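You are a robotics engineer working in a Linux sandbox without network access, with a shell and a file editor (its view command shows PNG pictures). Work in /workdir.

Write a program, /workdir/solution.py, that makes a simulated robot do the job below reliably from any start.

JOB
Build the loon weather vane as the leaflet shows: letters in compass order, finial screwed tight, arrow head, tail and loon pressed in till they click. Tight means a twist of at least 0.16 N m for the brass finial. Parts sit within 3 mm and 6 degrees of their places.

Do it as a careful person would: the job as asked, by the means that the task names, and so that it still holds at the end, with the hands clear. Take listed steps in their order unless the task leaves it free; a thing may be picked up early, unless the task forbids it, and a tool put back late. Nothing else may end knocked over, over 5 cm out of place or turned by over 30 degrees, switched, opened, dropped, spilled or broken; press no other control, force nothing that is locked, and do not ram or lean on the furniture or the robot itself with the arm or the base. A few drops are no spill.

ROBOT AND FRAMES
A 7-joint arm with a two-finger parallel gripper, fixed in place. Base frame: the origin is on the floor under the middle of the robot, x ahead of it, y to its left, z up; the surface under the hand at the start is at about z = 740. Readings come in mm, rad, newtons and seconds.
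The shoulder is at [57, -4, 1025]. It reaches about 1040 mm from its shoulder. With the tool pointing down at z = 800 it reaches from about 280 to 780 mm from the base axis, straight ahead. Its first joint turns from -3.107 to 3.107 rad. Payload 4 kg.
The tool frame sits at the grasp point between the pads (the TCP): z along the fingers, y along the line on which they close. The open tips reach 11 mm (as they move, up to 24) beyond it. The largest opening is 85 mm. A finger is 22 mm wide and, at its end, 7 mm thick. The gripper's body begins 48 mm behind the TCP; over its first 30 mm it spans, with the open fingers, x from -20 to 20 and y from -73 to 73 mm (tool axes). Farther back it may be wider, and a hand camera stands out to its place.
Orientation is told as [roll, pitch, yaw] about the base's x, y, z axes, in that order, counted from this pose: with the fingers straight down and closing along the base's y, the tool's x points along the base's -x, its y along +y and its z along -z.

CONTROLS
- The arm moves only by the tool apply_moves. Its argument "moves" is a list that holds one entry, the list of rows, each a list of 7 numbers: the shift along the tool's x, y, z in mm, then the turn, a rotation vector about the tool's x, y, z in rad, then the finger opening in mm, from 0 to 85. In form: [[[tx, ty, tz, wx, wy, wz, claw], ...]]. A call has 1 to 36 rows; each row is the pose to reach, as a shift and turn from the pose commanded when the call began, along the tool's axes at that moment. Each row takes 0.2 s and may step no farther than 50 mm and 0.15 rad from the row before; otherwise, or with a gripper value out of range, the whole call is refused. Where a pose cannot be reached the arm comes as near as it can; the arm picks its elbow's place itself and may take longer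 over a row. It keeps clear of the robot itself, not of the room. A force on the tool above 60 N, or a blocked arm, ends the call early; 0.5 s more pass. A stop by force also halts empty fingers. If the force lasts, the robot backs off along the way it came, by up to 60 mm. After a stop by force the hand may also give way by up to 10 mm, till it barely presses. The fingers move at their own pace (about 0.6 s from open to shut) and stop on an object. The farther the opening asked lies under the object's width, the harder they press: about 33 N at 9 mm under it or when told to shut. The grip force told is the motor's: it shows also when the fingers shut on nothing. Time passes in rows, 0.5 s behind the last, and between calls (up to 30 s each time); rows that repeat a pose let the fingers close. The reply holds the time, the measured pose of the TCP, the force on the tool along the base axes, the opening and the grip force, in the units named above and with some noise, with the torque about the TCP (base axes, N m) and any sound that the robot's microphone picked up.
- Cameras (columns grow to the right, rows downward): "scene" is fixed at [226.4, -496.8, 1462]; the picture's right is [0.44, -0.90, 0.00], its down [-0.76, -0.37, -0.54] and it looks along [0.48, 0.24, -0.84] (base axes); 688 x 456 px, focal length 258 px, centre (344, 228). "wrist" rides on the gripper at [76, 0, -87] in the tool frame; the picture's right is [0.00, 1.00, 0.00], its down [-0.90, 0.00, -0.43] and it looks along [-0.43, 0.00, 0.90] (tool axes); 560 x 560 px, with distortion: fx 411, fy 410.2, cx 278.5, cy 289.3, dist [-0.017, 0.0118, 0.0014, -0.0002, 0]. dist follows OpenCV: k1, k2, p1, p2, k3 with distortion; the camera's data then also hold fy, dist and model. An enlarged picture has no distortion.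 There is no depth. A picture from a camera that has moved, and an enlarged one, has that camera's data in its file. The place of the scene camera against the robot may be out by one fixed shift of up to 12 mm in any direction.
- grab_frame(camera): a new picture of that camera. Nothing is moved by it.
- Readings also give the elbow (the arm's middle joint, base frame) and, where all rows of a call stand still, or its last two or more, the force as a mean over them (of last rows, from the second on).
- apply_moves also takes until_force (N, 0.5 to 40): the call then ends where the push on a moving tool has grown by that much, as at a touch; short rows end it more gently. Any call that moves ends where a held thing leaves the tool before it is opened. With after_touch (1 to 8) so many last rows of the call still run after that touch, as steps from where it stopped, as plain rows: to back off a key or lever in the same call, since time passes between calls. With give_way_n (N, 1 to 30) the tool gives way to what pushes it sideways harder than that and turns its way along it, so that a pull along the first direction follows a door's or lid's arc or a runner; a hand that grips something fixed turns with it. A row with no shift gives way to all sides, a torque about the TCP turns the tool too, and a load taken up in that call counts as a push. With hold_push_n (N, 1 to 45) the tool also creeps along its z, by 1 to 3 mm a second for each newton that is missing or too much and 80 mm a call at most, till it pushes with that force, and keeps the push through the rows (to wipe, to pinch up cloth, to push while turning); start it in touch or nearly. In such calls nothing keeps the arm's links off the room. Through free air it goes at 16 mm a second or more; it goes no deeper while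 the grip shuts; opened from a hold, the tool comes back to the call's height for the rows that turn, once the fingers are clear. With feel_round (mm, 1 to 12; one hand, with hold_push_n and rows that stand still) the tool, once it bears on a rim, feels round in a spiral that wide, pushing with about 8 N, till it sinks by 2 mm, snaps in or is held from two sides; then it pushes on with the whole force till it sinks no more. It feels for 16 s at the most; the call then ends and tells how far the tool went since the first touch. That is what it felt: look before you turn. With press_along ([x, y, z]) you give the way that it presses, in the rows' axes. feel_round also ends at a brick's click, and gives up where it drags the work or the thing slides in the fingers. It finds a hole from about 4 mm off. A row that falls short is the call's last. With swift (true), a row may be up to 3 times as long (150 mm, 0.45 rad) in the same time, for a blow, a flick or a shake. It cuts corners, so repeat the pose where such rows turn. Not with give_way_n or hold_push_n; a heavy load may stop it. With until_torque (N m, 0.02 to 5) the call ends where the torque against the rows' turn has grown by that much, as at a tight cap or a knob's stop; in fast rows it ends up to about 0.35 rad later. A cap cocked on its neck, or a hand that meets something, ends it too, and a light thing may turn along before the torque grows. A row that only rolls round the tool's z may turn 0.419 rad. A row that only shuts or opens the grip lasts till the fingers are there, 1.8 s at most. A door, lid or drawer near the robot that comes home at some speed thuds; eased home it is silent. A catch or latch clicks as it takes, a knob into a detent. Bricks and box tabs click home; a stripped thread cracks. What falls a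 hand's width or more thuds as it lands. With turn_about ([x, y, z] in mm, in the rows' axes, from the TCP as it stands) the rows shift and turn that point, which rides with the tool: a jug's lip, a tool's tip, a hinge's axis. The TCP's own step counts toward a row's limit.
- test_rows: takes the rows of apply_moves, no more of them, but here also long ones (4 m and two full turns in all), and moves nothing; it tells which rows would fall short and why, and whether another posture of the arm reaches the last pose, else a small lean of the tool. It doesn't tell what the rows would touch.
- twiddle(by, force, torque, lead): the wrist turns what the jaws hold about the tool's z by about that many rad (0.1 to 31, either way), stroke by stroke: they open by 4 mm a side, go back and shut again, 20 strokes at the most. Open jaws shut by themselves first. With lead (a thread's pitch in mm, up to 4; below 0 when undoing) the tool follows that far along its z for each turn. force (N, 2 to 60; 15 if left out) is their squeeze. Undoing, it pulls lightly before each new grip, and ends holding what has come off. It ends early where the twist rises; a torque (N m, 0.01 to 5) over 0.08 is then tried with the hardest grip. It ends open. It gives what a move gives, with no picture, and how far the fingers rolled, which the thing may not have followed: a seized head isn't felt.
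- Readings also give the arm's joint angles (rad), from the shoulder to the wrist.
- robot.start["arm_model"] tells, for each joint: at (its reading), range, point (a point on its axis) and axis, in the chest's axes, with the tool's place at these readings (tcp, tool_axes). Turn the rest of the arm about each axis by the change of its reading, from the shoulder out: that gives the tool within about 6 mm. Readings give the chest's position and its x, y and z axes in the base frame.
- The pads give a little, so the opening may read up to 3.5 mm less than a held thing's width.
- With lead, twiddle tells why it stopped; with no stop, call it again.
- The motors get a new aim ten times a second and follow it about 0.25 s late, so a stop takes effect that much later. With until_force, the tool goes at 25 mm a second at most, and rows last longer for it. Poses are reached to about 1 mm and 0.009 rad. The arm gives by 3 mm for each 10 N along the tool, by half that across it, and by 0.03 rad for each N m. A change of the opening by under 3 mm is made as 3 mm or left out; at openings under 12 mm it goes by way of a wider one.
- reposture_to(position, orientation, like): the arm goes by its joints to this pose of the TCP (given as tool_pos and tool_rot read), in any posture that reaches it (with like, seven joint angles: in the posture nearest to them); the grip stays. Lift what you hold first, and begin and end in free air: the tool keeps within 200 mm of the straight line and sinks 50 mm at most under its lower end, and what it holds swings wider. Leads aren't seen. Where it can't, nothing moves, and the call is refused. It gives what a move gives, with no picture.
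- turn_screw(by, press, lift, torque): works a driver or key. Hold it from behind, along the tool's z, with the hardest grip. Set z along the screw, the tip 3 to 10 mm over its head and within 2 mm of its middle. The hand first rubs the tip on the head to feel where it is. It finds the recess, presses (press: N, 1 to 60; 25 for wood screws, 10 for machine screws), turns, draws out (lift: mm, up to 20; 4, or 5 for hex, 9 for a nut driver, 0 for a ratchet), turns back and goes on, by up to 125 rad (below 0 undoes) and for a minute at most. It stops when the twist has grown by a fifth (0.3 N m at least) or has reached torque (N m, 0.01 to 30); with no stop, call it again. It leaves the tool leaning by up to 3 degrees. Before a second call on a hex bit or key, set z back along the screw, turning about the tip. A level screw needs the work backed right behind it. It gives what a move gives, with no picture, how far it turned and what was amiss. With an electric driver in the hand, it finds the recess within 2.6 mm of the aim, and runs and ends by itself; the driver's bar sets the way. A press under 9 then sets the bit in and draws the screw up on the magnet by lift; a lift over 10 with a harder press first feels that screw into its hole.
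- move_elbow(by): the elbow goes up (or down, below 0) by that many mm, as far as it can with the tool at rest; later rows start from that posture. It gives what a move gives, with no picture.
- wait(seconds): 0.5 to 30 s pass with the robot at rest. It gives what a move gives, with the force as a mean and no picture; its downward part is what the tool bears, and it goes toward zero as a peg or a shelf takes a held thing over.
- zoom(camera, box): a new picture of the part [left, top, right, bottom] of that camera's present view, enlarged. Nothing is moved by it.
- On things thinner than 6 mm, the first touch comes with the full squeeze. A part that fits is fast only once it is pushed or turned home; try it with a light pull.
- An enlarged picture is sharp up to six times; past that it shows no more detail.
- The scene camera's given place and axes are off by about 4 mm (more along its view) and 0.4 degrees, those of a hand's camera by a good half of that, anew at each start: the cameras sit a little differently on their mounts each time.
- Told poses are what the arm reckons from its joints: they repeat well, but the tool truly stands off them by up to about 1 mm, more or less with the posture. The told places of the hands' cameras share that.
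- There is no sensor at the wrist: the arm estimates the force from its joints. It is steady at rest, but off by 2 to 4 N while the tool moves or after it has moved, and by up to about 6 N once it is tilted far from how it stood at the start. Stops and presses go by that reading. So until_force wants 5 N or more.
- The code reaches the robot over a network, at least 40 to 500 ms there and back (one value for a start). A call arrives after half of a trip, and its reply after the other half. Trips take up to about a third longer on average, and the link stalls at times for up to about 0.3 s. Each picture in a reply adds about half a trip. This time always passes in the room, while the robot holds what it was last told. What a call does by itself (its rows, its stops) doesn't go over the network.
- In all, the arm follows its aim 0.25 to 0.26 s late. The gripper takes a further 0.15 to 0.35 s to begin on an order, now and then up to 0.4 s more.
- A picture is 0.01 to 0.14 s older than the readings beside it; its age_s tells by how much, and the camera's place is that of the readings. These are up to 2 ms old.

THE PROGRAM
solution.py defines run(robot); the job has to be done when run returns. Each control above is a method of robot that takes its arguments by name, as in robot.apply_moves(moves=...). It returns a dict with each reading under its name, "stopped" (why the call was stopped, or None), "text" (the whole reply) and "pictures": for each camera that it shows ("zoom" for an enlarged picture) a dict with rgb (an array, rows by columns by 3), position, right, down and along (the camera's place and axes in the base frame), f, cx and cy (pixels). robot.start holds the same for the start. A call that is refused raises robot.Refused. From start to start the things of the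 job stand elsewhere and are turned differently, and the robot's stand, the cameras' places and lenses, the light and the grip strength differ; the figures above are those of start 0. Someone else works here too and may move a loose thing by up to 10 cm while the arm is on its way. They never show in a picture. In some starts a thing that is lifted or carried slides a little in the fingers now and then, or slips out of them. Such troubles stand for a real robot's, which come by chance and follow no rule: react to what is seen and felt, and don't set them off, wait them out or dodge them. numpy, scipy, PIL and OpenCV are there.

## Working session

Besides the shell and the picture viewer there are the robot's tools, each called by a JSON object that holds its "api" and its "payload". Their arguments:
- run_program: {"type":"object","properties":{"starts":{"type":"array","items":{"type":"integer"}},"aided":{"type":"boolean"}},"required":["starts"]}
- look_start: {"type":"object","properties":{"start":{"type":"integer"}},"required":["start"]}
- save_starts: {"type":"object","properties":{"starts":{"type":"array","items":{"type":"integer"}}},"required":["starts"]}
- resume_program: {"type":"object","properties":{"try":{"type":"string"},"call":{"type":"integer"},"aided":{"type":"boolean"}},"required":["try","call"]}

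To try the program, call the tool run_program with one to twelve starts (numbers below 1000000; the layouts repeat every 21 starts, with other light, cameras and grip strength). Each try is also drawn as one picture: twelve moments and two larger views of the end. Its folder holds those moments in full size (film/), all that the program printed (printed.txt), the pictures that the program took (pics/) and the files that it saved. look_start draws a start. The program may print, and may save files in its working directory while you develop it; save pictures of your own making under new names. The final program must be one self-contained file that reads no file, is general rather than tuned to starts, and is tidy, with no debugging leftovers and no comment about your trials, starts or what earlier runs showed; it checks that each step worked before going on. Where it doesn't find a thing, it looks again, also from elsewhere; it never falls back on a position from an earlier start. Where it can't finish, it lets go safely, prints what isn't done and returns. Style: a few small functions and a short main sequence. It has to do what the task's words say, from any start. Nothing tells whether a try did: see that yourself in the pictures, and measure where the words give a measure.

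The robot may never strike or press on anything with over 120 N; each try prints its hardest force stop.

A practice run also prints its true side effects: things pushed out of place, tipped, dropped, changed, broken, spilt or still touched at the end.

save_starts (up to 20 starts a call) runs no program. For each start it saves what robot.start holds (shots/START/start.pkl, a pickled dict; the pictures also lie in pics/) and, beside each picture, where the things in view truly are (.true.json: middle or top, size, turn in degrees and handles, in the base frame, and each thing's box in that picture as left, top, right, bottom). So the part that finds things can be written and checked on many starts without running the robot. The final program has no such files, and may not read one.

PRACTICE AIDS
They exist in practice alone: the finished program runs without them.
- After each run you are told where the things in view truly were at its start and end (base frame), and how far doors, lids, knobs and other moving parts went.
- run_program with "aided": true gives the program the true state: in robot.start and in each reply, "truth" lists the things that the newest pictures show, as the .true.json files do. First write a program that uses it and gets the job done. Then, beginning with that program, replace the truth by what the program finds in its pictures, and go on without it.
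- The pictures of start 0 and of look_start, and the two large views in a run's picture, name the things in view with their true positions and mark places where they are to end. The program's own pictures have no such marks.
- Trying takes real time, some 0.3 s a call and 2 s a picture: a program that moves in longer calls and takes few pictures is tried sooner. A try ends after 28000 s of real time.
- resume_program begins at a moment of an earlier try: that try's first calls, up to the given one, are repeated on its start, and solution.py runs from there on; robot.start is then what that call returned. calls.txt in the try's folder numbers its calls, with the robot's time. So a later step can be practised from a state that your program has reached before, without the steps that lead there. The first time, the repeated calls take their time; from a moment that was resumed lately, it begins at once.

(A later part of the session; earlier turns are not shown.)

View /workdir/v/m.png

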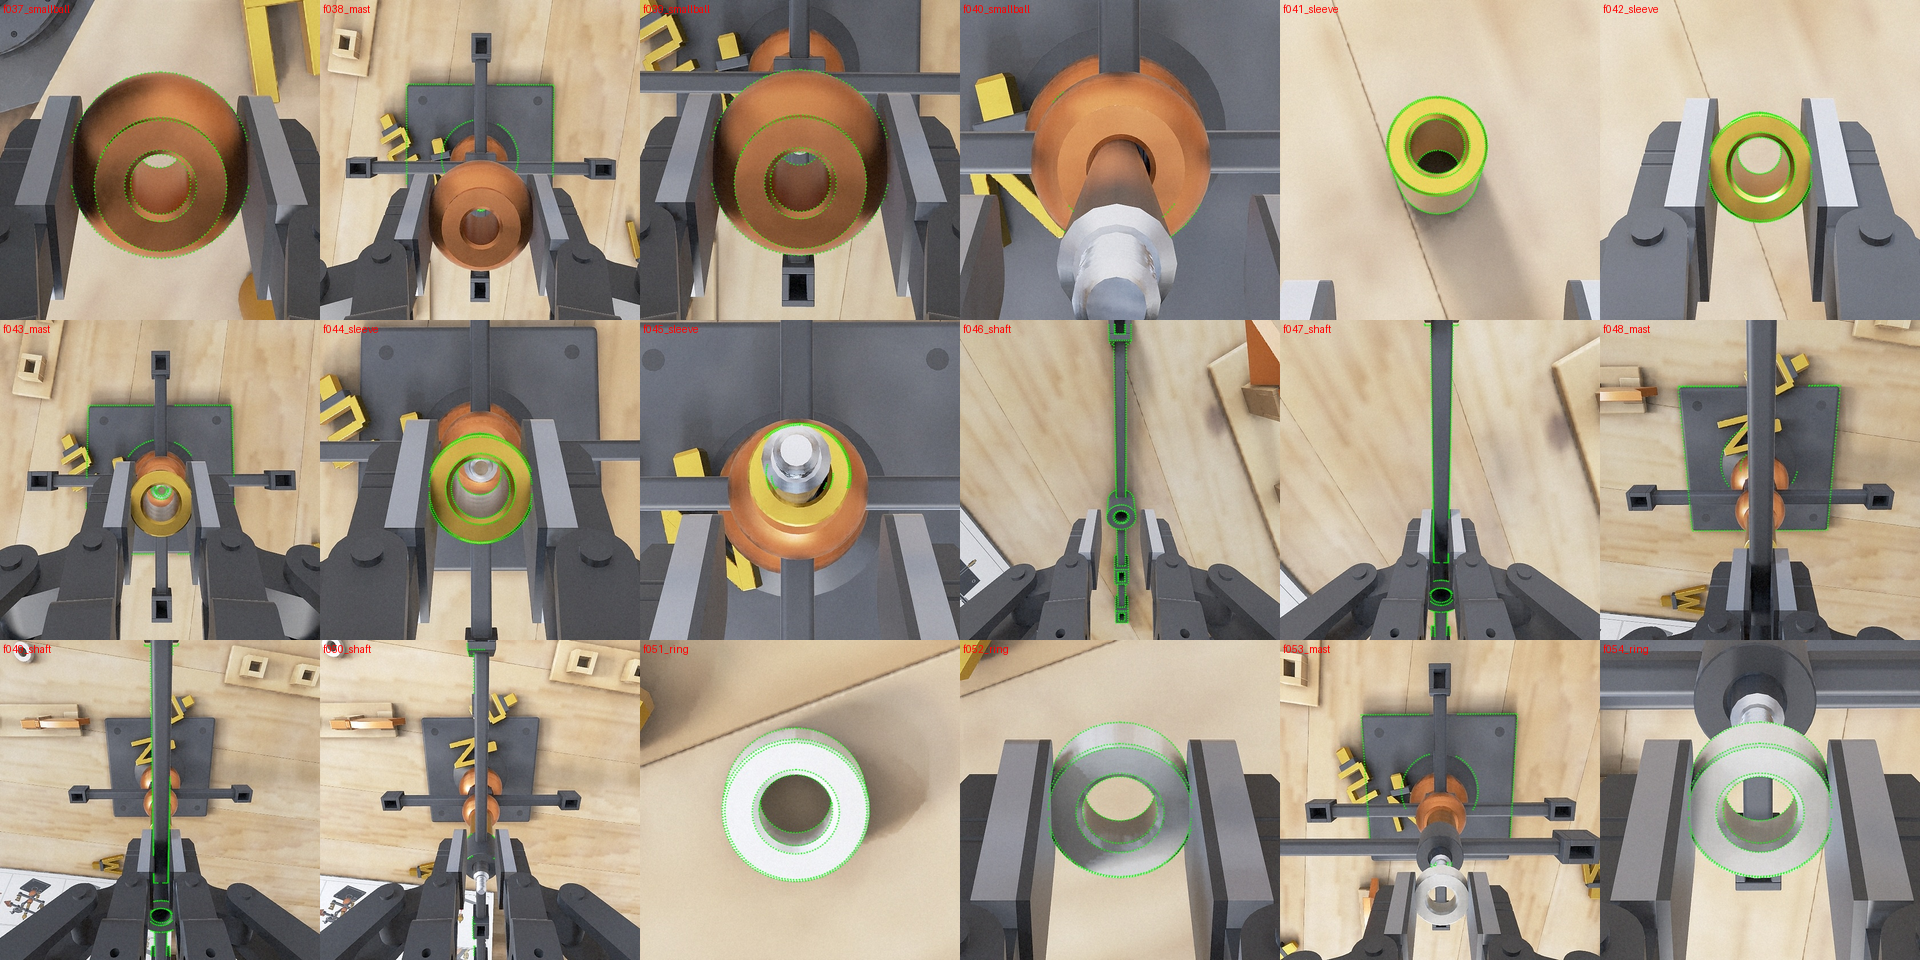

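```bash
cd /workdir; ls; wc -l src/* dev/*; cat src/a_head.py src/b_shapes.py
```

```text
__pycache__
dev
pics
runs
shots
solution.py
src
start0
v
   72 src/a_head.py
  127 src/b_shapes.py
  164 src/c_vision.py
   99 src/d_hand.py
  157 src/e_plan.py
  103 src/f_arm.py
   97 src/h_job.py
   84 dev/base0.py
    5 dev/build.sh
   24 dev/cal.py
   29 dev/cal2.py
    4 dev/corr.pkl
   61 dev/debug.py
   10 dev/hand.py
   12 dev/hand2.py
   20 dev/lay.py
   14 dev/leaf.py
   21 dev/lib.py
   11 dev/m1.py
   24 dev/m2.py
   11 dev/mont.py
    2 dev/mounts.pkl
   13 dev/p1.py
   19 dev/pad.py
   23 dev/pad2.py
    7 dev/pad3.py
   12 dev/pad4.py
   28 dev/rect.py
    9 dev/t1.py
    9 dev/x1.py
 1271 total
"""Builds the loon weather vane as its leaflet shows.

Lengths are in mm, angles in rad, poses are 4x4 matrices in the robot's base frame.
"""
import functools
import itertools
from dataclasses import dataclass

import cv2
import numpy as np
from scipy.spatial import ConvexHull
from scipy.spatial.transform import Rotation

PI = np.pi
UP = np.array([0.0, 0.0, 1.0])
TABLE_TOP, TABLE_SIZE = 740.0, (715.0, 1240.0)


class Setback(Exception):
    """A step did not go as planned."""


# ---------------------------------------------------------------- poses

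def shift(x=0.0, y=0.0, z=0.0):
    pose = np.eye(4)
    pose[:3, 3] = x, y, z
    return pose


def turn(axis, angle):
    i, j = {"x": (1, 2), "y": (2, 0), "z": (0, 1)}[axis]
    pose = np.eye(4)
    pose[i, i] = pose[j, j] = np.cos(angle)
    pose[j, i], pose[i, j] = np.sin(angle), -np.sin(angle)
    return pose


def twist(vector):
    """The pose that has this shift and rotation vector."""
    pose = shift(*vector[:3])
    pose[:3, :3] = Rotation.from_rotvec(vector[3:]).as_matrix()
    return pose


def untwist(pose):
    return np.r_[pose[:3, 3], Rotation.from_matrix(pose[:3, :3]).as_rotvec()]


def inverse(pose):
    back = np.eye(4)
    back[:3, :3] = pose[:3, :3].T
    back[:3, 3] = -back[:3, :3] @ pose[:3, 3]
    return back


def apply(pose, points):
    return np.asarray(points, float) @ pose[:3, :3].T + pose[:3, 3]


def unit(vectors):
    return vectors / (np.linalg.norm(vectors, axis=-1, keepdims=True) + 1e-12)


def wrap(angle, period=2 * PI):
    return (angle + period / 2) % period - period / 2


def yaw_of(pose):
    return np.arctan2(pose[1, 0], pose[0, 0])


# ---------------------------------------------------------------- shapes
# A piece is a stack of rings, each with the same number of corners.

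def lathe(profile, sides=32):
    """A round piece about z from its (radius, z) profile."""
    angles = np.arange(sides) * 2 * PI / sides
    return np.array([[(r * np.cos(a), r * np.sin(a), z) for a in angles] for r, z in profile])


def block(profile, x=0.0):
    """A rectangular piece from its (length, width, z) profile."""
    corners = (1, 1), (-1, 1), (-1, -1), (1, -1)
    return np.array([[(x + i * l / 2, j * w / 2, z) for i, j in corners] for l, w, z in profile])


def box(length, width, low, high, x=0.0):
    return block([(0, 0, low), (length, width, low), (length, width, high), (0, 0, high)], x)


def socket(length, width, wall, floor, high, x=0.0):
    outer = length + 2 * wall, width + 2 * wall
    return block([(0, 0, 0), (*outer, 0), (*outer, high), (length, width, high), (length, width, floor),
                  (0, 0, floor)], x)


def plate(outline, thickness):
    """A flat piece from its convex (x, z) outline."""
    outline = np.array(outline, float)
    middle = np.tile(outline.mean(0), (len(outline), 1))
    layers = (middle, -1), (outline, -1), (outline, 1), (middle, 1)
    return np.array([np.insert(ring, 1, side * thickness / 2, axis=1) for ring, side in layers])


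def stroke(x0, z0, x1, z1, width=6.0):
    a, b = np.array([x0, z0], float), np.array([x1, z1], float)
    across = unit(b - a)[::-1] * [-width / 2, width / 2]
    return plate([a - across, b - across, b + across, a + across], 7.6)


def tab(thickness):
    return block([(0, 0, -14), (9.6, thickness - 2.4, -14), (12, thickness, -12.8), (12, thickness, 0), (0, 0, 0)])


def bored(outside, bore):
    """A round piece with a chamfered bore from its outer profile."""
    high = outside[-1][1]
    return lathe([(bore + 1, 0), *outside, (bore + 1, high), (bore, high - 1), (bore, 1), (bore + 1, 0)])


def ball(radius, collar, high, bore):
    angles = np.linspace(-1, 1, 13) * np.arccos(collar / radius)
    belly = [(radius * np.cos(a), high / 2 + radius * np.sin(a)) for a in angles]
    return bored([(collar, 0), *belly, (collar, high)], bore)


def letter(*strokes):
    return [tab(8), box(22, 9, 0, 7)] + [stroke(*s) for s in strokes]


class Shape:
    """The triangles, edges and surface points of a set of pieces."""

    def __init__(self, pieces):
        self.pieces = pieces
        triangles, edges = [], []
        for rings in pieces:
            beside = np.roll(rings, -1, axis=1)
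            a, b, c, d = rings[:-1], beside[:-1], beside[1:], rings[1:]
            areas = np.cross(c - a, d - b)
            normals = unit(areas) * np.sign(np.sum(areas * (a + b + c + d)))
            triangles += [np.stack(corners, -2).reshape(-1, 3, 3) for corners in ((a, b, c), (a, c, d))]
            edges += [np.stack([a, b, normals, np.roll(normals, 1, 0)], -2).reshape(-1, 4, 3),
                      np.stack([a, d, normals, np.roll(normals, 1, 1)], -2).reshape(-1, 4, 3)]
        triangles, edges = np.concatenate(triangles), np.concatenate(edges)
        sides = triangles[:, 1:] - triangles[:, :1]
        self.triangles = triangles[np.linalg.norm(np.cross(sides[:, 0], sides[:, 1]), axis=1) > 1e-6]
        self.edges = edges[np.linalg.norm(edges[:, 1] - edges[:, 0], axis=1) > 1e-6]
        self.corners = np.unique(self.triangles.reshape(-1, 3), axis=0)
        self.middle = (self.corners.min(0) + self.corners.max(0)) / 2
        self.radius = np.linalg.norm(self.corners - self.middle, axis=1).max()
        self.points = self._surface()

    def _surface(self):
        spacing, points = max(4.0, self.radius / 20), []
        for triangle in self.triangles:
            count = int(np.linalg.norm(triangle - np.roll(triangle, 1, 0), axis=1).max() / spacing) + 1
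            i, j = np.triu_indices(count + 1)
            points.append(np.c_[i, j - i, count - j] @ triangle / count)
        points = np.concatenate(points)
        return points[np.unique(np.round(points / spacing), axis=0, return_index=True)[1]]


CROSS_REACH = 98.0
ORNAMENT_PLACES = {"tail": -135.0, "loon": 75.0, "head": 135.0}
CROSS_ARM = [box(76, 10, 4, 16, x=50.3), socket(12.8, 8.8, 3.5, 3, 20, x=CROSS_REACH)]
SHAPES = {name: Shape(pieces) for name, pieces in {
    "mast": [box(160, 160, 0, 8), lathe([(0, 8), (42, 8), (20, 20), (14, 40), (0, 40)]),
             block([(0, 0, 40), (12, 12, 40), (12, 12, 106), (8, 8, 111), (0, 0, 111)]),
             lathe([(0, 106), (5, 106), (5, 223.5), (3.5, 225), (2.9, 225), (2.9, 235.8), (2, 237), (0, 237)], 16)],
    "large ball": [ball(27, 15, 51, 9)],
    "cross": [block([(12.8, 12.8, 0), (24.8, 24.8, 0), (24.8, 24.8, 20), (12.8, 12.8, 20), (12.8, 12.8, 0)])]
    + [apply(turn("z", k * PI / 2), piece) for k in range(4) for piece in CROSS_ARM],
    "N": letter((-14, 7, -14, 47), (14, 7, 14, 47), (-14, 45, 14, 9)),
    "E": letter((-14, 7, -14, 47), (-17, 10, 17, 10), (-17, 27, 11, 27), (-17, 44, 17, 44)),
    "S": letter((-17, 10, 14, 10), (14, 9, 14, 28), (-14, 27, 14, 27), (-14, 26, -14, 45), (-14, 44, 17, 44)),
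    "W": letter((-20, 47, -10.5, 7), (-10.5, 7, 0, 37), (0, 37, 10.5, 7), (10.5, 7, 20, 47)),
    "small ball": [ball(19, 12, 35, 5.5)],
    "sleeve": [bored([(9.6, 0), (10, 0.4), (10, 40.6), (9.6, 41)], 5.5)],
    "shaft": [bored([(12, 0), (12, 28)], 5.5), box(114, 8, 5, 15, x=-68.5), box(54, 8, 5, 15, x=38.5),
              box(41, 8, 5, 15, x=105)] + [socket(12.6, 6.6, 3.5, 3, 20, x) for x in ORNAMENT_PLACES.values()],
    "ring": [bored([(10.6, 0), (11, 0.4), (11, 8.6), (10.6, 9)], 5.5)],
    "finial": [lathe([(0, 13), (3, 13), (3, 0.8), (3.8, 0), (8.5, 0), (9, 0.5), (9, 12), (9.5, 12), (13.8, 15.5),
                      (13.8, 27), (5, 34), (0.8, 46), (0, 46)], 24)],
    "tail": [tab(6), box(18, 10, 0, 8), box(4, 8, 1, 8, x=-10.5),
             plate([(-11.5, -10), (-11.5, 6.5), (-28, 15), (-67, 15), (-53, -10)], 8),
             plate([(-11.5, -10), (-11.5, -26.5), (-28, -35), (-67, -35), (-53, -10)], 8)],
    "loon": [tab(6), box(18, 10, 0, 8),
             plate([(-46, 13), (-36, 8), (22, 8), (28, 14), (24, 22), (4, 28), (-18, 27), (-36, 20)], 12),
             plate([(13, 22), (26, 20), (24, 38), (13, 38)], 10),
             plate([(11, 38), (26, 36), (33, 41), (28, 49), (19, 51), (12, 47)], 11),
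             plate([(30, 38), (48, 42), (30, 45)], 5)],
    "head": [tab(6), box(18, 10, 0, 8), box(4, 8, 1, 8, x=10.5), plate([(11.5, -32.5), (57, -10), (11.5, 12.5)], 8)],
    "leaflet": [apply(shift(0, -95, 1) @ turn("x", -0.47), box(420, 2, 0, 297)), box(420, 193, 0, 2)],
    "letter stand": [box(70, 44, -24, -14), box(24, 20, -14, 0)],
    "ornament stand": [box(100, 44, -46, -36), box(21, 15, -36, 0)],
}.items()}
```

```bash
cd /workdir; cat src/c_vision.py src/d_hand.py
```

```text
# ---------------------------------------------------------------- fitting shapes to pictures

class View:
    """An undistorted picture with its camera's pose, in whatever frame the fitted poses use."""

    def __init__(self, rgb, camera, focal, centre):
        self.rgb, self.camera, self.focal, self.centre = rgb, camera, focal, np.array(centre)
        self.eye = camera[:3, 3]
        self.screens = np.empty((0, 3, 3))
        self.tone = cv2.GaussianBlur(np.log(rgb.astype(np.float32) + 20), (0, 0), 1.0)

    def project(self, points):
        local = (points - self.eye) @ self.camera[:3, :3]
        return self.centre + self.focal * local[..., :2] / np.maximum(local[..., 2:], 1.0)

    def scale(self, point):
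        """Pixels per mm at this point."""
        return self.focal / max((point - self.eye) @ self.camera[:3, 2], 1.0)

    def shows(self, points, border=2):
        pixels = self.project(points)
        return np.all((pixels > border) & (pixels < np.array(self.rgb.shape[1::-1]) - 1 - border), axis=-1)

    def on_level(self, pixels, z):
        rays = np.concatenate([(pixels - self.centre) / self.focal, np.ones_like(pixels[..., :1])], -1)
        rays = rays @ self.camera[:3, :3].T
        return self.eye + rays * (z - self.eye[2]) / rays[..., 2:]


def sample(image, pixels):
    pixels = pixels.astype(np.float32)
    return cv2.remap(image, pixels[..., 0], pixels[..., 1], cv2.INTER_LINEAR, borderMode=cv2.BORDER_REPLICATE)


def hidden(view, points, triangles):
    """Which points lie behind one of the triangles."""
    pixels, spots = view.project(triangles), view.project(points)
    corners = triangles[np.all((pixels.max(1) > spots.min(0)) & (pixels.min(1) < spots.max(0)), axis=1)] - view.eye
    corners = corners[np.abs(np.linalg.det(corners)) > 1e-3]
    rays = points - view.eye
    rays = rays - 0.6 * unit(rays)
    weights = (np.linalg.inv(corners.transpose(0, 2, 1)).reshape(-1, 3) @ rays.T).reshape(-1, 3, len(points))
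    return ((weights.min(1) > 1e-7) & (weights.sum(1) > 1)).any(0)


def outline(shape, pose, view, count=500):
    """Points on the shape's outlines and sharp edges that the view shows, and their directions, in its frame."""
    a, b, left, right = shape.edges.transpose(1, 0, 2)
    sight = apply(inverse(pose), view.eye) - a
    front = np.sum(left * sight, 1) > 0, np.sum(right * sight, 1) > 0
    keep = (front[0] != front[1]) | (front[0] & (np.sum(left * right, 1) < 0.8))
    a, b = a[keep], b[keep]
    lengths = np.linalg.norm(view.project(apply(pose, b)) - view.project(apply(pose, a)), axis=1)
    ends = np.cumsum(lengths)
    along = (np.arange(6 * count) + 0.5) * ends[-1] / (6 * count)
    index = np.searchsorted(ends, along)
    points = b[index] - (b - a)[index] * ((ends[index] - along) / lengths[index])[:, None]
    shown = np.flatnonzero(view.shows(apply(pose, points), 6))
    shown = shown[::len(shown) // count + 1]
    if len(shown):
        screens = np.concatenate([apply(pose, shape.triangles), view.screens])
        shown = shown[~hidden(view, apply(pose, points[shown]), screens)]
    return points[shown], unit(b - a)[index[shown]]


def across_edges(view, pose, points, directions):
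    """The pixels of edge points and the picture's directions across the edges."""
    pixels = view.project(apply(pose, points))
    along = unit(view.project(apply(pose, points + 0.1 * directions)) - pixels)
    return pixels, along[:, ::-1] * [1, -1]


def contrast(view, pixels, normals, reach):
    """The change of colour across each edge, for each whole pixel from -reach to reach."""
    steps = np.arange(-reach - 1, reach + 2)[None, :, None] * normals[:, None]
    sideways = (normals[:, ::-1] * [1, -1])[:, None]
    tone = sum(sample(view.tone, pixels[:, None] + steps + k * sideways) for k in (-1.5, 0, 1.5)) / 3
    return np.linalg.norm(tone[:, 2:] - tone[:, :-2], axis=-1)


def nearest_edges(view, pixels, normals, reach):
    """How far off the nearest clear edge lies for each point, in pixels, and how clear it is."""
    size = int(np.ceil(reach)) + 1
    change = contrast(view, pixels, normals, size)
    before, here, after = change[:, :-2], change[:, 1:-1], change[:, 2:]
    offsets = np.arange(1 - size, size) + (after - before) / (2 * np.maximum(2 * here - before - after, 1e-6))
    peaks = (here >= before) & (here > after)
    clarity = np.where(peaks, here / (here + 0.12) * np.exp(-(np.clip(offsets, -99, 99) / reach) ** 2), 0)
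    best = np.arange(len(pixels)), clarity.argmax(1)
    return np.where(peaks, offsets, 0)[best], np.where(peaks & (here > 0.035), here / (here + 0.12), 0)[best]


def nudged(pose, middle, axes, vector):
    """The pose shifted and turned about its point middle by a twist given in these axes."""
    frame = np.eye(4)
    frame[:3, :3], frame[:3, 3] = axes, apply(pose, middle)
    return frame @ twist(vector) @ inverse(frame) @ pose


def edge_motion(view, pose, points, normals, middle, axes):
    """How each edge moves across itself in the picture for the six parts of a twist."""
    pixels = view.project(apply(pose, points))
    moved = [view.project(apply(nudged(pose, middle, axes, step), points)) for step in 1e-4 * np.eye(6)]
    return np.stack([np.sum((m - pixels) * normals, 1) for m in moved], 1) / 1e-4


def rough_fit(shape, pose, views, spread, axes):
    """The pose within +-spread, six limits of a twist, at which most edges find an edge in the pictures."""
    levers = np.array([1, 1, 1] + [shape.radius] * 3)
    grain = max(0.35, np.prod(2 * (spread * levers)[spread > 0] + 1) ** (1 / max(1, np.sum(spread > 0))) / 20)
    counts = np.ceil(spread * levers / grain).astype(int)
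    while np.prod(2 * counts + 1) > 30000:
        grain *= 1.15
        counts = np.round(spread * levers / grain).astype(int)
    grid = np.array(list(itertools.product(*[np.arange(-n, n + 1) * grain / l for n, l in zip(counts, levers)])))
    votes = np.zeros(len(grid))
    for view in views:
        points, directions = outline(shape, pose, view, 400)
        if len(points) < 5:
            continue
        pixels, normals = across_edges(view, pose, points, directions)
        moves = edge_motion(view, pose, points, normals, shape.middle, axes) @ grid.T
        reach = int(np.abs(moves).max()) + 2
        change = contrast(view, pixels, normals, reach)
        width = 2 * int(0.5 * grain * view.scale(apply(pose, shape.middle))) + 3
        clarity = cv2.dilate(change ** 2 / (change ** 2 + 0.01), np.ones((1, width)))
        votes += np.take_along_axis(clarity, np.round(moves).astype(int) + reach, 1).sum(0)
    remoteness = np.sum((grid / np.maximum(spread, 1e-9)) ** 2, 1)
    return nudged(pose, shape.middle, axes, grid[np.argmax(votes * (1 - 0.02 * remoteness))])


def fine_fit(shape, pose, views, spread, axes):
    """Draws the shape onto the pictures' edges; gives the pose and the share of its edges that were found."""
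    stiffness = np.diag(1 / np.maximum(spread, 1e-6) ** 2)
    total, found = np.zeros(6), [np.zeros(1)]
    for reach in (1.2, 0.8, 0.5, 0.35):
        edges = [(view, *outline(shape, pose, view)) for view in views]
        for _ in range(2):
            normal, pull, found = stiffness.copy(), -stiffness @ total, [np.zeros(1)]
            for view, points, directions in edges:
                if len(points) < 5:
                    continue
                scale = view.scale(apply(pose, points.mean(0)))
                width = max(reach * scale, 1.5)
                pixels, normals = across_edges(view, pose, points, directions)
                offsets, clarity = nearest_edges(view, pixels, normals, width)
                motion = edge_motion(view, pose, points, normals, shape.middle, axes)
                weights = clarity / (1 + (2 * offsets / width) ** 2) ** 2 / scale ** 2 * 300 / len(points)
                normal += motion.T @ (motion * weights[:, None])
                pull += motion.T @ (weights * offsets)
                found.append((clarity > 0.35) & (np.abs(offsets) < width))
            step = np.linalg.solve(normal, pull)
            pose, total = nudged(pose, shape.middle, axes, step), total + step
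    return pose, np.concatenate(found).mean()


def fit(shape, pose, views, spread, axes=np.eye(3)):
    spread = np.array(spread, float)
    search = spread * (spread * [1, 1, 1, *[shape.radius] * 3] > 1)
    if search.any():
        pose = rough_fit(shape, pose, views, search, axes)
    return fine_fit(shape, pose, views, spread, axes)


# ---------------------------------------------------------------- the robot's build

SHOULDER = np.array([60.0, 0.0, 1025.0])
UPPER_ARM, FOREARM, WRIST = 420.8, 314.3, 309.5
EASY_REACH = 728.0
JOINT_RANGES = np.array([(-2.9, 2.9), (-1.0, 2.1), (0.1, 2.48), (-2.7, 2.7), (0.3, 2.0), (-2.95, 2.95)])
WIDEST = 85.0


def aimed(heading, lean):
    """The tool with its camera towards heading and its fingers leaning that way from straight down."""
    return turn("z", heading) @ turn("y", -lean) @ turn("x", PI)


def azimuth(point):
    return np.arctan2(point[1] - SHOULDER[1], point[0] - SHOULDER[0])


def joints_for(pose):
    """The angles of all joints but the third, which stays at zero so that the elbow is up."""
    wrist = apply(pose, (0, 0, -WRIST)) - SHOULDER
    bend = np.arccos(np.clip((wrist @ wrist - UPPER_ARM ** 2 - FOREARM ** 2) / (2 * UPPER_ARM * FOREARM), -1, 1))
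    swing = np.arctan2(wrist[1], wrist[0])
    slope = np.arctan2(np.hypot(*wrist[:2]), wrist[2])
    slope -= np.arctan2(FOREARM * np.sin(bend), UPPER_ARM + FOREARM * np.cos(bend))
    rest = turn("y", -slope - bend) @ turn("z", -swing) @ pose @ turn("z", PI)
    return np.array([swing, slope, bend, -np.arctan2(rest[1, 2], rest[0, 2]), np.arccos(np.clip(rest[2, 2], -1, 1)),
                     -np.arctan2(rest[2, 1], -rest[2, 0])])


def links_at(joints):
    """The poses of the elbow, the wrist and the tool."""
    elbow = shift(*SHOULDER) @ turn("z", joints[0]) @ turn("y", joints[1]) @ shift(z=UPPER_ARM)
    wrist = elbow @ turn("y", joints[2]) @ shift(z=FOREARM)
    return elbow, wrist, wrist @ turn("z", -joints[3]) @ turn("y", joints[4]) @ turn("z", PI - joints[5]) @ shift(z=WRIST)


def leeway(pose):
    """How far the joints stay from the ends of their ranges; below zero where the pose is out of reach."""
    joints = joints_for(pose)
    return np.minimum(joints - JOINT_RANGES[:, 0], JOINT_RANGES[:, 1] - joints).min()


def tip_at(opening):
    """How far the fingertips, which swing on links, reach beyond the tool's origin."""
    return np.sqrt(57.5 ** 2 - (opening / 2 - 6) ** 2) - 33.5


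class Bodies:
    """Convex bodies, each given by points on it."""

    def __init__(self, groups):
        hulls = [ConvexHull(points) for points in groups]
        planes = [np.unique(hull.equations.round(4), axis=0) for hull in hulls]
        self.groups, self.planes = groups, np.concatenate(planes).astype(np.float32)
        self.splits = np.cumsum([len(p) for p in planes[:-1]])
        self.triangles = np.concatenate([hull.points[hull.simplices] for hull in hulls])
        self.corners = np.concatenate([hull.points[hull.vertices] for hull in hulls])

    def distances(self, points, most):
        near = np.all((points > self.corners.min(0) - most) & (points < self.corners.max(0) + most), axis=1)
        heights = self.planes[:, :3] @ points[near].T.astype(np.float32) + self.planes[:, 3:]
        distances = np.full(len(points), most)
        distances[near] = np.min([body.max(0) for body in np.split(heights, self.splits)], axis=0, initial=most)
        return distances


def corners_of(xs, ys, zs):
    return np.array(list(itertools.product(xs, ys, zs)), float)


@functools.lru_cache(maxsize=None)
def fingers_at(opening):
    y, tip = opening / 2, tip_at(opening)
    finger = [corners_of((-11, 11), (y, y + 7.5), (tip - 37.5, tip)),
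              corners_of((-8, 8), (y + 6, y + 13), (tip - 40, tip - 8)),
              np.r_[corners_of((-14, 14), (y + 1, y + 14), (tip - 39,)), corners_of((-14, 14), (y + 32,), (tip - 48,)),
                    corners_of((-20, 20), (7, 20), (-80,)), corners_of((-14, 14), (69,), (tip - 82, tip - 106))]]
    return Bodies(finger + [points * (1, -1, 1) for points in finger])


@functools.lru_cache(maxsize=None)
def hand_at(opening):
    palm = np.r_[corners_of((-20, 20), (-30, 30), (-60,)), lathe([(40, -95), (40, -140)], 8).reshape(-1, 3)]
    camera = apply(shift(76, 0, -87) @ turn("y", -0.446), corners_of((-15, 15), (-15, 15), (-32, 1)))
    fittings = [corners_of((0, 72), (-8, 8), (-126, -102)), corners_of((-60, 0), (-18, 18), (-130, -80)),
                corners_of((0, 76), (-47, 47), (-175, -138))]
    wrist = lathe([(49, -135), (49, -360)], 8).reshape(-1, 3)
    return Bodies(fingers_at(opening).groups + fittings + [palm, camera, wrist])


def finger_pads(opening):
    """The two pads, each a rubber face on a metal plate, for finding the camera's place on the hand."""
    arc, tip = np.linspace(0, PI / 2, 6), tip_at(opening)
    side = np.r_[[(11, tip - 37.5)], np.c_[6.2 + 4.8 * np.cos(arc), tip - 4.8 + 4.8 * np.sin(arc)]]
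    return Shape([plate(np.r_[side, side[::-1] * (-1, 1)], thickness) + (0, way * (opening / 2 + y), 0)
                  for way in (-1, 1) for thickness, y in ((1.5, 0.75), (5, 4))])
```

```bash
cd /workdir; cat src/e_plan.py src/f_arm.py src/h_job.py
```

```text
# ---------------------------------------------------------------- choosing grasps and routes

class Obstacles:
    """The things that have been seen, the table's top, and the wall and fence beyond the table's edges."""

    def __init__(self, things, without=None):
        clouds = [apply(pose, SHAPES[name.split(":")[0]].points) for name, pose in things.items()
                  if name not in (without, "table")]
        self.points, self.firsts = np.concatenate(clouds), np.cumsum([0] + [len(c) for c in clouds[:-1]])
        self.to_table = inverse(things["table"])

    def gaps(self, tool, bodies, most=30.0):
        """How near the bodies and the forearm come to each obstacle; the last is the table's top."""
        distances = bodies.distances(apply(inverse(tool), self.points), most)
        along = apply(inverse(links_at(joints_for(tool))[1]), self.points)
        along[:, 2] -= np.clip(along[:, 2], -FOREARM, 0)
        distances = np.minimum(distances, np.sqrt(np.sum(along * along, 1)) - 55)
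        corners = apply(self.to_table @ tool, bodies.corners)
        return np.r_[np.minimum.reduceat(distances, self.firsts), TABLE_SIZE[1] / 2 - corners[:, 1].max(),
                     TABLE_SIZE[0] / 2 - corners[:, 0].max(), corners[:, 2].min()]

    def awkwardness(self, tools, opening):
        """A cost for working at these poses; infinite where one is out of reach or touches something."""
        spare = min(leeway(tool) for tool in tools)
        gaps = np.inf
        for tool in tools if spare > 0 else ():
            gaps = np.minimum(gaps, self.gaps(tool, hand_at(opening)))
            if gaps.min() < 0.8:
                return np.inf
        if spare <= 0:
            return np.inf
        return np.sum(np.maximum(1 - gaps[:-1] / 25, 0) ** 3) + max(1 - spare / 0.4, 0) ** 2


@dataclass
class Grasp:
    tool: np.ndarray
    width: float
    cost: float


def pinches(width, point, floor, headings, leans, best_lean=0.0, cost=0.0):
    """Grasps with the pads on a point of the part and their lowest corner no lower than floor."""
    grasps = []
    for heading, lean in itertools.product(headings, leans):
        inset = min((point[2] - floor - 11 * abs(np.sin(lean))) / np.cos(lean), 11 if width > 15 else 17)
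        tool = shift(*point) @ aimed(heading, lean) @ shift(z=inset - tip_at(width))
        grasps.append(Grasp(tool, width, cost + 0.4 * abs(lean - best_lean) + max(-lean, 0)))
    return grasps


LEANS = np.arange(-6, 9) * 0.14
ENDS = (0, PI)
GRASPS = {
    "large ball": pinches(53, (0, 0, 25.5), 3, [0], LEANS, 0.9),
    "cross": [grasp for x in (30, 48, 66) for grasp in pinches(10, (x, 0, 12), 2, ENDS, LEANS, 0, x / 80)],
    **{name: pinches(7.6, (0, 0, 28), 11, ENDS, LEANS[2:-4]) for name in "NESW"},
    "small ball": pinches(37, (0, 0, 17.5), 2.5, [0], LEANS, 0.6),
    "sleeve": pinches(20, (0, 0, 26), 3, [0], LEANS, 0.5),
    "shaft": [grasp for x in (-29, 29) for grasp in pinches(8, (x, 0, 11), 2, ENDS, LEANS)]
    + pinches(24, (0, 0, 25), 16, np.arange(12) * PI / 6, LEANS[6:12], 0, 1),
    "ring": pinches(22, (0, 0, 7), 1.5, [0], LEANS[4:12]),
    "finial": pinches(27, (0, 0, 21), 2, [0], LEANS),
    "tail": pinches(10, (0, 0, 6), 1.5, ENDS, LEANS[4:9]),
    "loon": pinches(12, (-3, 0, 20), 9, ENDS, LEANS[3:10]),
    "head": pinches(10, (0, 0, 6), 1.5, ENDS, LEANS[4:9]),
}
TURNS = {"large ball": 24, "cross": 4, "small ball": 24, "sleeve": 24, "ring": 24, "finial": 24}
FINGER_ROOM, RELEASE_ROOM, STANDOFF = 14, 7, 55


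def turned_alike(name, pose):
    """The poses in which the part looks the same and stands the same way up."""
    count = TURNS.get(name, 1) if pose[2, 2] > 0.9 else 1
    return [pose @ turn("z", 2 * PI * k / count) for k in range(count)]


def backed_off(tool, distance=STANDOFF):
    return tool @ shift(z=-distance)


def picking_cost(obstacles, pose, grasp):
    tool = pose @ grasp.tool
    return obstacles.awkwardness([tool, backed_off(tool, 25), backed_off(tool), shift(z=35) @ tool],
                                 grasp.width + FINGER_ROOM)


def placing_cost(obstacles, pose, grasp, rise):
    tool = pose @ grasp.tool
    tools = [shift(z=z) @ tool for z in np.linspace(0, rise, 2 + int(rise / 50))]
    return obstacles.awkwardness(tools + [backed_off(tool, 20), backed_off(tool, 40)], grasp.width + RELEASE_ROOM)


def cheapest(options, cost):
    costs = [cost(option) for option in options]
    return min(costs), options[int(np.argmin(costs))]


def choose_grasp(things, name, seats, rise):
    """The easiest way to take the part and lower it by rise onto one of the seats: cost, grasp, its pose, the seat."""
    obstacles, plans = Obstacles(things, name), []
    for grasp in sorted(GRASPS[name], key=lambda grasp: grasp.cost):
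        if plans and grasp.cost > min(plan[0] for plan in plans):
            break
        picking, pose = cheapest(turned_alike(name, things[name]), lambda pose: picking_cost(obstacles, pose, grasp))
        if picking < np.inf:
            placing, seat = cheapest(seats, lambda seat: placing_cost(obstacles, seat, grasp, rise))
            plans.append((grasp.cost + picking + placing, grasp, pose, seat))
    return min(plans, key=lambda plan: plan[0], default=(np.inf, None, None, None))


def between(start, goal, step=45.0, angle=0.14):
    """The poses of a straight move, without its start."""
    change = untwist(inverse(start) @ goal)
    count = int(max(np.linalg.norm(change[:3]) / step, np.linalg.norm(change[3:]) / angle)) + 1
    return [start @ twist(change * k / count) for k in range(1, count + 1)]


def raised(tool, height):
    """The pose lifted to this height and drawn towards the shoulder as far as the reach demands."""
    tool = shift(z=max(height - tool[2, 3], 0)) @ tool
    wrist = apply(tool, (0, 0, -WRIST)) - SHOULDER
    excess = np.hypot(*wrist[:2]) - np.sqrt(EASY_REACH ** 2 - wrist[2] ** 2)
    return shift(*-max(excess, 0) * unit(wrist[:2])) @ tool


def climb(tool, height):
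    return [raised(tool, z) for z in np.linspace(tool[2, 3], height, 2 + int(abs(height - tool[2, 3]) / 35))[1:]
            if z > tool[2, 3]]


def sweep(start, goal):
    """The poses of a move in which all joints turn evenly, with both ends."""
    first, last = joints_for(start), joints_for(goal)
    for count in itertools.count(int(np.abs(last - first).max() / 0.14) + 2):
        tools = [links_at(joints)[2] for joints in np.linspace(first, last, count)]
        if all(len(between(a, b)) == 1 for a, b in zip(tools, tools[1:])):
            return tools


def find_route(obstacles, bodies, start, goal):
    """The lowest way up, across and down that keeps clear of everything, or else the clearest one."""
    wanted = np.minimum(np.minimum(obstacles.gaps(start, bodies), obstacles.gaps(goal, bodies)) - 1, 25)
    near = np.linalg.norm(start[:3, 3] - goal[:3, 3]) < 120
    routes = []
    for height in np.arange(0 if near else 6, 13) * 35 - obstacles.to_table[2, 3]:
        up, down = [start] + climb(start, height), [goal] + climb(goal, height)
        route = up[1:-1] + sweep(up[-1], down[-1]) + down[-2::-1]
        routes.append((min(np.min(obstacles.gaps(tool, bodies) - wanted) for tool in route), route))
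        if routes[-1][0] >= 0:
            break
    shortfall, route = max(routes, key=lambda route: route[0])
    if min(obstacles.gaps(tool, bodies).min() for tool in route) < min(wanted.min(), 3):
        raise Setback("no clear way for the arm")
    return route


# ---------------------------------------------------------------- the robot

class Arm:
    """The robot, with what it knows of the things around it and of the part in its fingers."""

    def __init__(self, robot):
        self.robot, self.reading, self.opening = robot, robot.start, WIDEST
        self.mount = inverse(self.tool) @ camera_of(robot.start["pictures"]["wrist"])
        self.lens = robot.start["pictures"]["wrist"]
        self.things, self.held, self.in_hand = {}, None, None

    @property
    def tool(self):
        pose = shift(*self.reading["tool_pos"])
        pose[:3, :3] = Rotation.from_euler("xyz", self.reading["tool_rot"]).as_matrix()
        return pose @ turn("y", PI)

    @property
    def width(self):
        return self.reading["grip_width"]

    def follow(self, tools, **options):
        """Moves through these poses; tells whether the last was reached without a stop."""
        tools = [step for a, b in zip([self.tool] + tools, tools) for step in between(a, b, 48, 0.145)]
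        for first in range(0, len(tools), 36):
            rows = [[*untwist(inverse(self.tool) @ tool), self.opening] for tool in tools[first:first + 36]]
            self.reading = self.robot.apply_moves(moves=[np.array(rows).tolist()], **options)
            if self.reading["stopped"]:
                return False
        return True

    def slide(self, goal, step=45.0, **options):
        return self.follow(between(self.tool, goal, step), **options)

    def settle(self, goal, tolerance=0.5):
        for _ in range(4):
            error = untwist(inverse(self.tool) @ goal)
            if np.linalg.norm(error[:3]) < tolerance and np.linalg.norm(error[3:]) < 0.008:
                return
            self.slide(goal)

    def bodies(self):
        hand = hand_at(round(self.width))
        return Bodies(hand.groups + [apply(self.in_hand, SHAPES[self.held].points)]) if self.held else hand

    def travel(self, goal):
        if not self.follow(find_route(Obstacles(self.things, self.held), self.bodies(), self.tool, goal)):
            raise Setback(f"stopped on the way: {self.reading['stopped']}")
        self.straighten(goal)

    def straighten(self, goal):
        """Brings the arm back to the posture that the plans assume, if it has strayed from it."""
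        joints = np.insert(joints_for(goal), 2, 0.0)
        elbow = links_at(joints_for(goal))[0][:3, 3]
        if (np.linalg.norm(self.reading["elbow"] - elbow) > 120 or np.linalg.norm(self.tool[:3, 3] - goal[:3, 3]) > 5
                or np.abs(self.reading["joint angles"] - joints)[4:].max() > 1.2):
            angles = Rotation.from_matrix((goal @ turn("y", PI))[:3, :3]).as_euler("xyz")
            self.reading = self.robot.reposture_to(position=goal[:3, 3].tolist(), orientation=angles.tolist(),
                                                   like=joints.tolist())

    def grip(self, opening):
        self.opening = min(opening, WIDEST)
        self.reading = self.robot.apply_moves(moves=[[[0, 0, 0, 0, 0, 0, self.opening]] * 2])

    def look(self, point=None, size=None):
        """An undistorted picture from the hand's camera: all of it, or size mm around a point."""
        camera, side = self.tool @ self.mount, len(self.lens["rgb"])
        middle, half = np.full(2, side / 2), side / 2
        if point is not None:
            local = apply(inverse(camera), point)
            half = np.clip(self.lens["f"] * size / 2 / local[2], side / 12, side / 2)
            middle = self.lens["f"] * local[:2] / local[2] + (self.lens["cx"], self.lens["cy"])
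            middle = np.clip(middle, half, side - half)
        box = np.clip(np.r_[middle - half, middle + half], 0, side)
        picture = self.robot.zoom(camera="wrist", box=box.tolist())["pictures"]["zoom"]
        return View(picture["rgb"], camera, picture["f"], (picture["cx"] - 0.5, picture["cy"] - 0.5))

    def screens(self, without):
        """The triangles of the hand and of all things but one."""
        if self.held:
            self.things[self.held] = self.tool @ self.in_hand
        return np.concatenate([apply(self.tool, fingers_at(round(self.width)).triangles)] + [
            apply(pose, SHAPES[name.split(":")[0]].triangles) for name, pose in self.things.items()
            if name not in (without, "table")])

    def calibrate(self):
        """Finds the camera's true place on the hand from its view of the open pads."""
        tool, pads = self.tool, finger_pads(self.width)
        views = [self.look(apply(tool, (3, y, -3)), 55) for y in (-45, 45)]
        pose, share = fit(pads, tool, views, (4, 4, 4, 0, 0, 0))
        for _ in range(2):
            pose, share = fine_fit(pads, pose, views, np.array([3, 3, 3, 0.01, 0.01, 0.01]), np.eye(3))
        if share > 0.7:
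            self.mount = inverse(pose) @ tool @ self.mount
        return share > 0.7


def camera_of(picture):
    pose = shift(*picture["position"])
    pose[:3, :3] = Rotation.from_matrix(np.array([picture[k] for k in ("right", "down", "along")]).T).as_matrix()
    return pose


# ---------------------------------------------------------------- the steps

STACK = {"large ball": 40, "cross": 91, "small ball": 111, "sleeve": 146, "shaft": 187, "ring": 215, "finial": 225}
MAST_TOP = 237.0
ROUND = ("large ball", "small ball", "sleeve", "ring")


def measure(arm, name, spread, point=None, size=None, axes=np.eye(3)):
    """Looks at a thing and corrects its pose; gives the share of its edges that showed."""
    shape, pose = SHAPES[name], arm.things[name]
    view = arm.look(apply(pose, shape.middle if point is None else point), size or 2 * shape.radius + 25)
    view.screens = arm.screens(name)
    arm.things[name], share = fit(shape, pose, [view], spread, axes)
    return share


def centred(in_hand, grasp, name):
    """The part's pose in the hand once the pads have squared it and brought it to the middle."""
    planned = inverse(grasp.tool)
    error = untwist(in_hand @ grasp.tool)
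    return twist(error * (1, 0, 1, 0, 1, 0)) @ planned


def measure_held(arm):
    name = arm.held
    arm.things[name] = arm.tool @ arm.in_hand
    share = measure(arm, name, (2, 0.3, 2, 0.003, 0.03, 0.003), axes=arm.tool[:3, :3])
    arm.in_hand = inverse(arm.tool) @ arm.things[name]
    return share


def pick(arm, name, grasp, pose):
    arm.opening, arm.things[name] = grasp.width + FINGER_ROOM, pose
    arm.travel(backed_off(pose @ grasp.tool, 75))
    measure(arm, name, (8, 8, 0, 0, 0, 0 if name in ROUND else 0.08))
    tool = arm.things[name] @ grasp.tool
    arm.slide(backed_off(tool, 35))
    if not arm.slide(tool, until_force=10):
        raise Setback(f"touched something while reaching for the {name}")
    arm.settle(tool, 0.8)
    arm.grip(0)
    if abs(arm.width - grasp.width) > 4:
        raise Setback(f"missed the {name}")
    arm.held, arm.in_hand = name, centred(inverse(arm.tool) @ arm.things[name], grasp, name)
    arm.slide(shift(z=35) @ arm.tool, 12)
    measure_held(arm)


def release(arm):
    name = arm.held
    arm.things[name] = arm.tool @ arm.in_hand
    arm.held = None
    arm.grip(arm.width + RELEASE_ROOM + 1)
    arm.slide(backed_off(arm.tool, 40), 15)


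def lower_onto(arm, host, seat, rise):
    arm.travel(shift(z=rise + 12) @ arm.things[host] @ seat @ inverse(arm.in_hand))
    if host == "mast":
        measure(arm, host, (4, 4, 0, 0, 0, 0.03), (0, 0, 60), 300)
    else:
        measure(arm, host, (2, 2, 0.5, 0.03, 0.03, 0.07), seat[:3, 3] / 2, 200)
        measure(arm, host, (0.5, 0.5, 0.5, 0.003, 0.003, 0.003), seat[:3, 3], 70)
    measure_held(arm)
    goal = arm.things[host] @ seat @ inverse(arm.in_hand)
    arm.settle(shift(z=rise + 4) @ goal)
    arm.slide(shift(z=-1.5) @ goal, 3 if rise < 30 else 5, until_force=8)
    return (arm.tool - goal)[2, 3]


def thread_on(arm, name):
    rise = MAST_TOP - STACK[name]
    mast = arm.things["mast"]
    seats = [mast @ shift(z=STACK[name]) @ turn("z", k * PI / 12) for k in range(0, 24, 6 if name == "cross" else 1)]
    cost, grasp, pose, seat = choose_grasp(arm.things, name, seats, rise + 12)
    pick(arm, name, grasp, pose)
    left = lower_onto(arm, "mast", inverse(mast) @ seat, rise)
    release(arm)
    measure(arm, name, (1, 1, 4, 0.02, 0.02, 0.07))
    return left


def socket_seat(k, name):
    """The seat of a letter on the cross whose arm k points north."""
    arm_angle = k * PI / 2 - "NESW".index(name) * PI / 2
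    return turn("z", arm_angle) @ shift(CROSS_REACH, 0, 20) @ turn("z", PI if name in "SW" else 0)


def plug_in(arm, name, host, seat):
    cost, grasp, pose, _ = choose_grasp(arm.things, name, [arm.things[host] @ seat], 26)
    pick(arm, name, grasp, pose)
    left = lower_onto(arm, host, seat, 14)
    release(arm)
    measure(arm, name, (1, 1, 4, 0.02, 0.02, 0.07))
    return left
```

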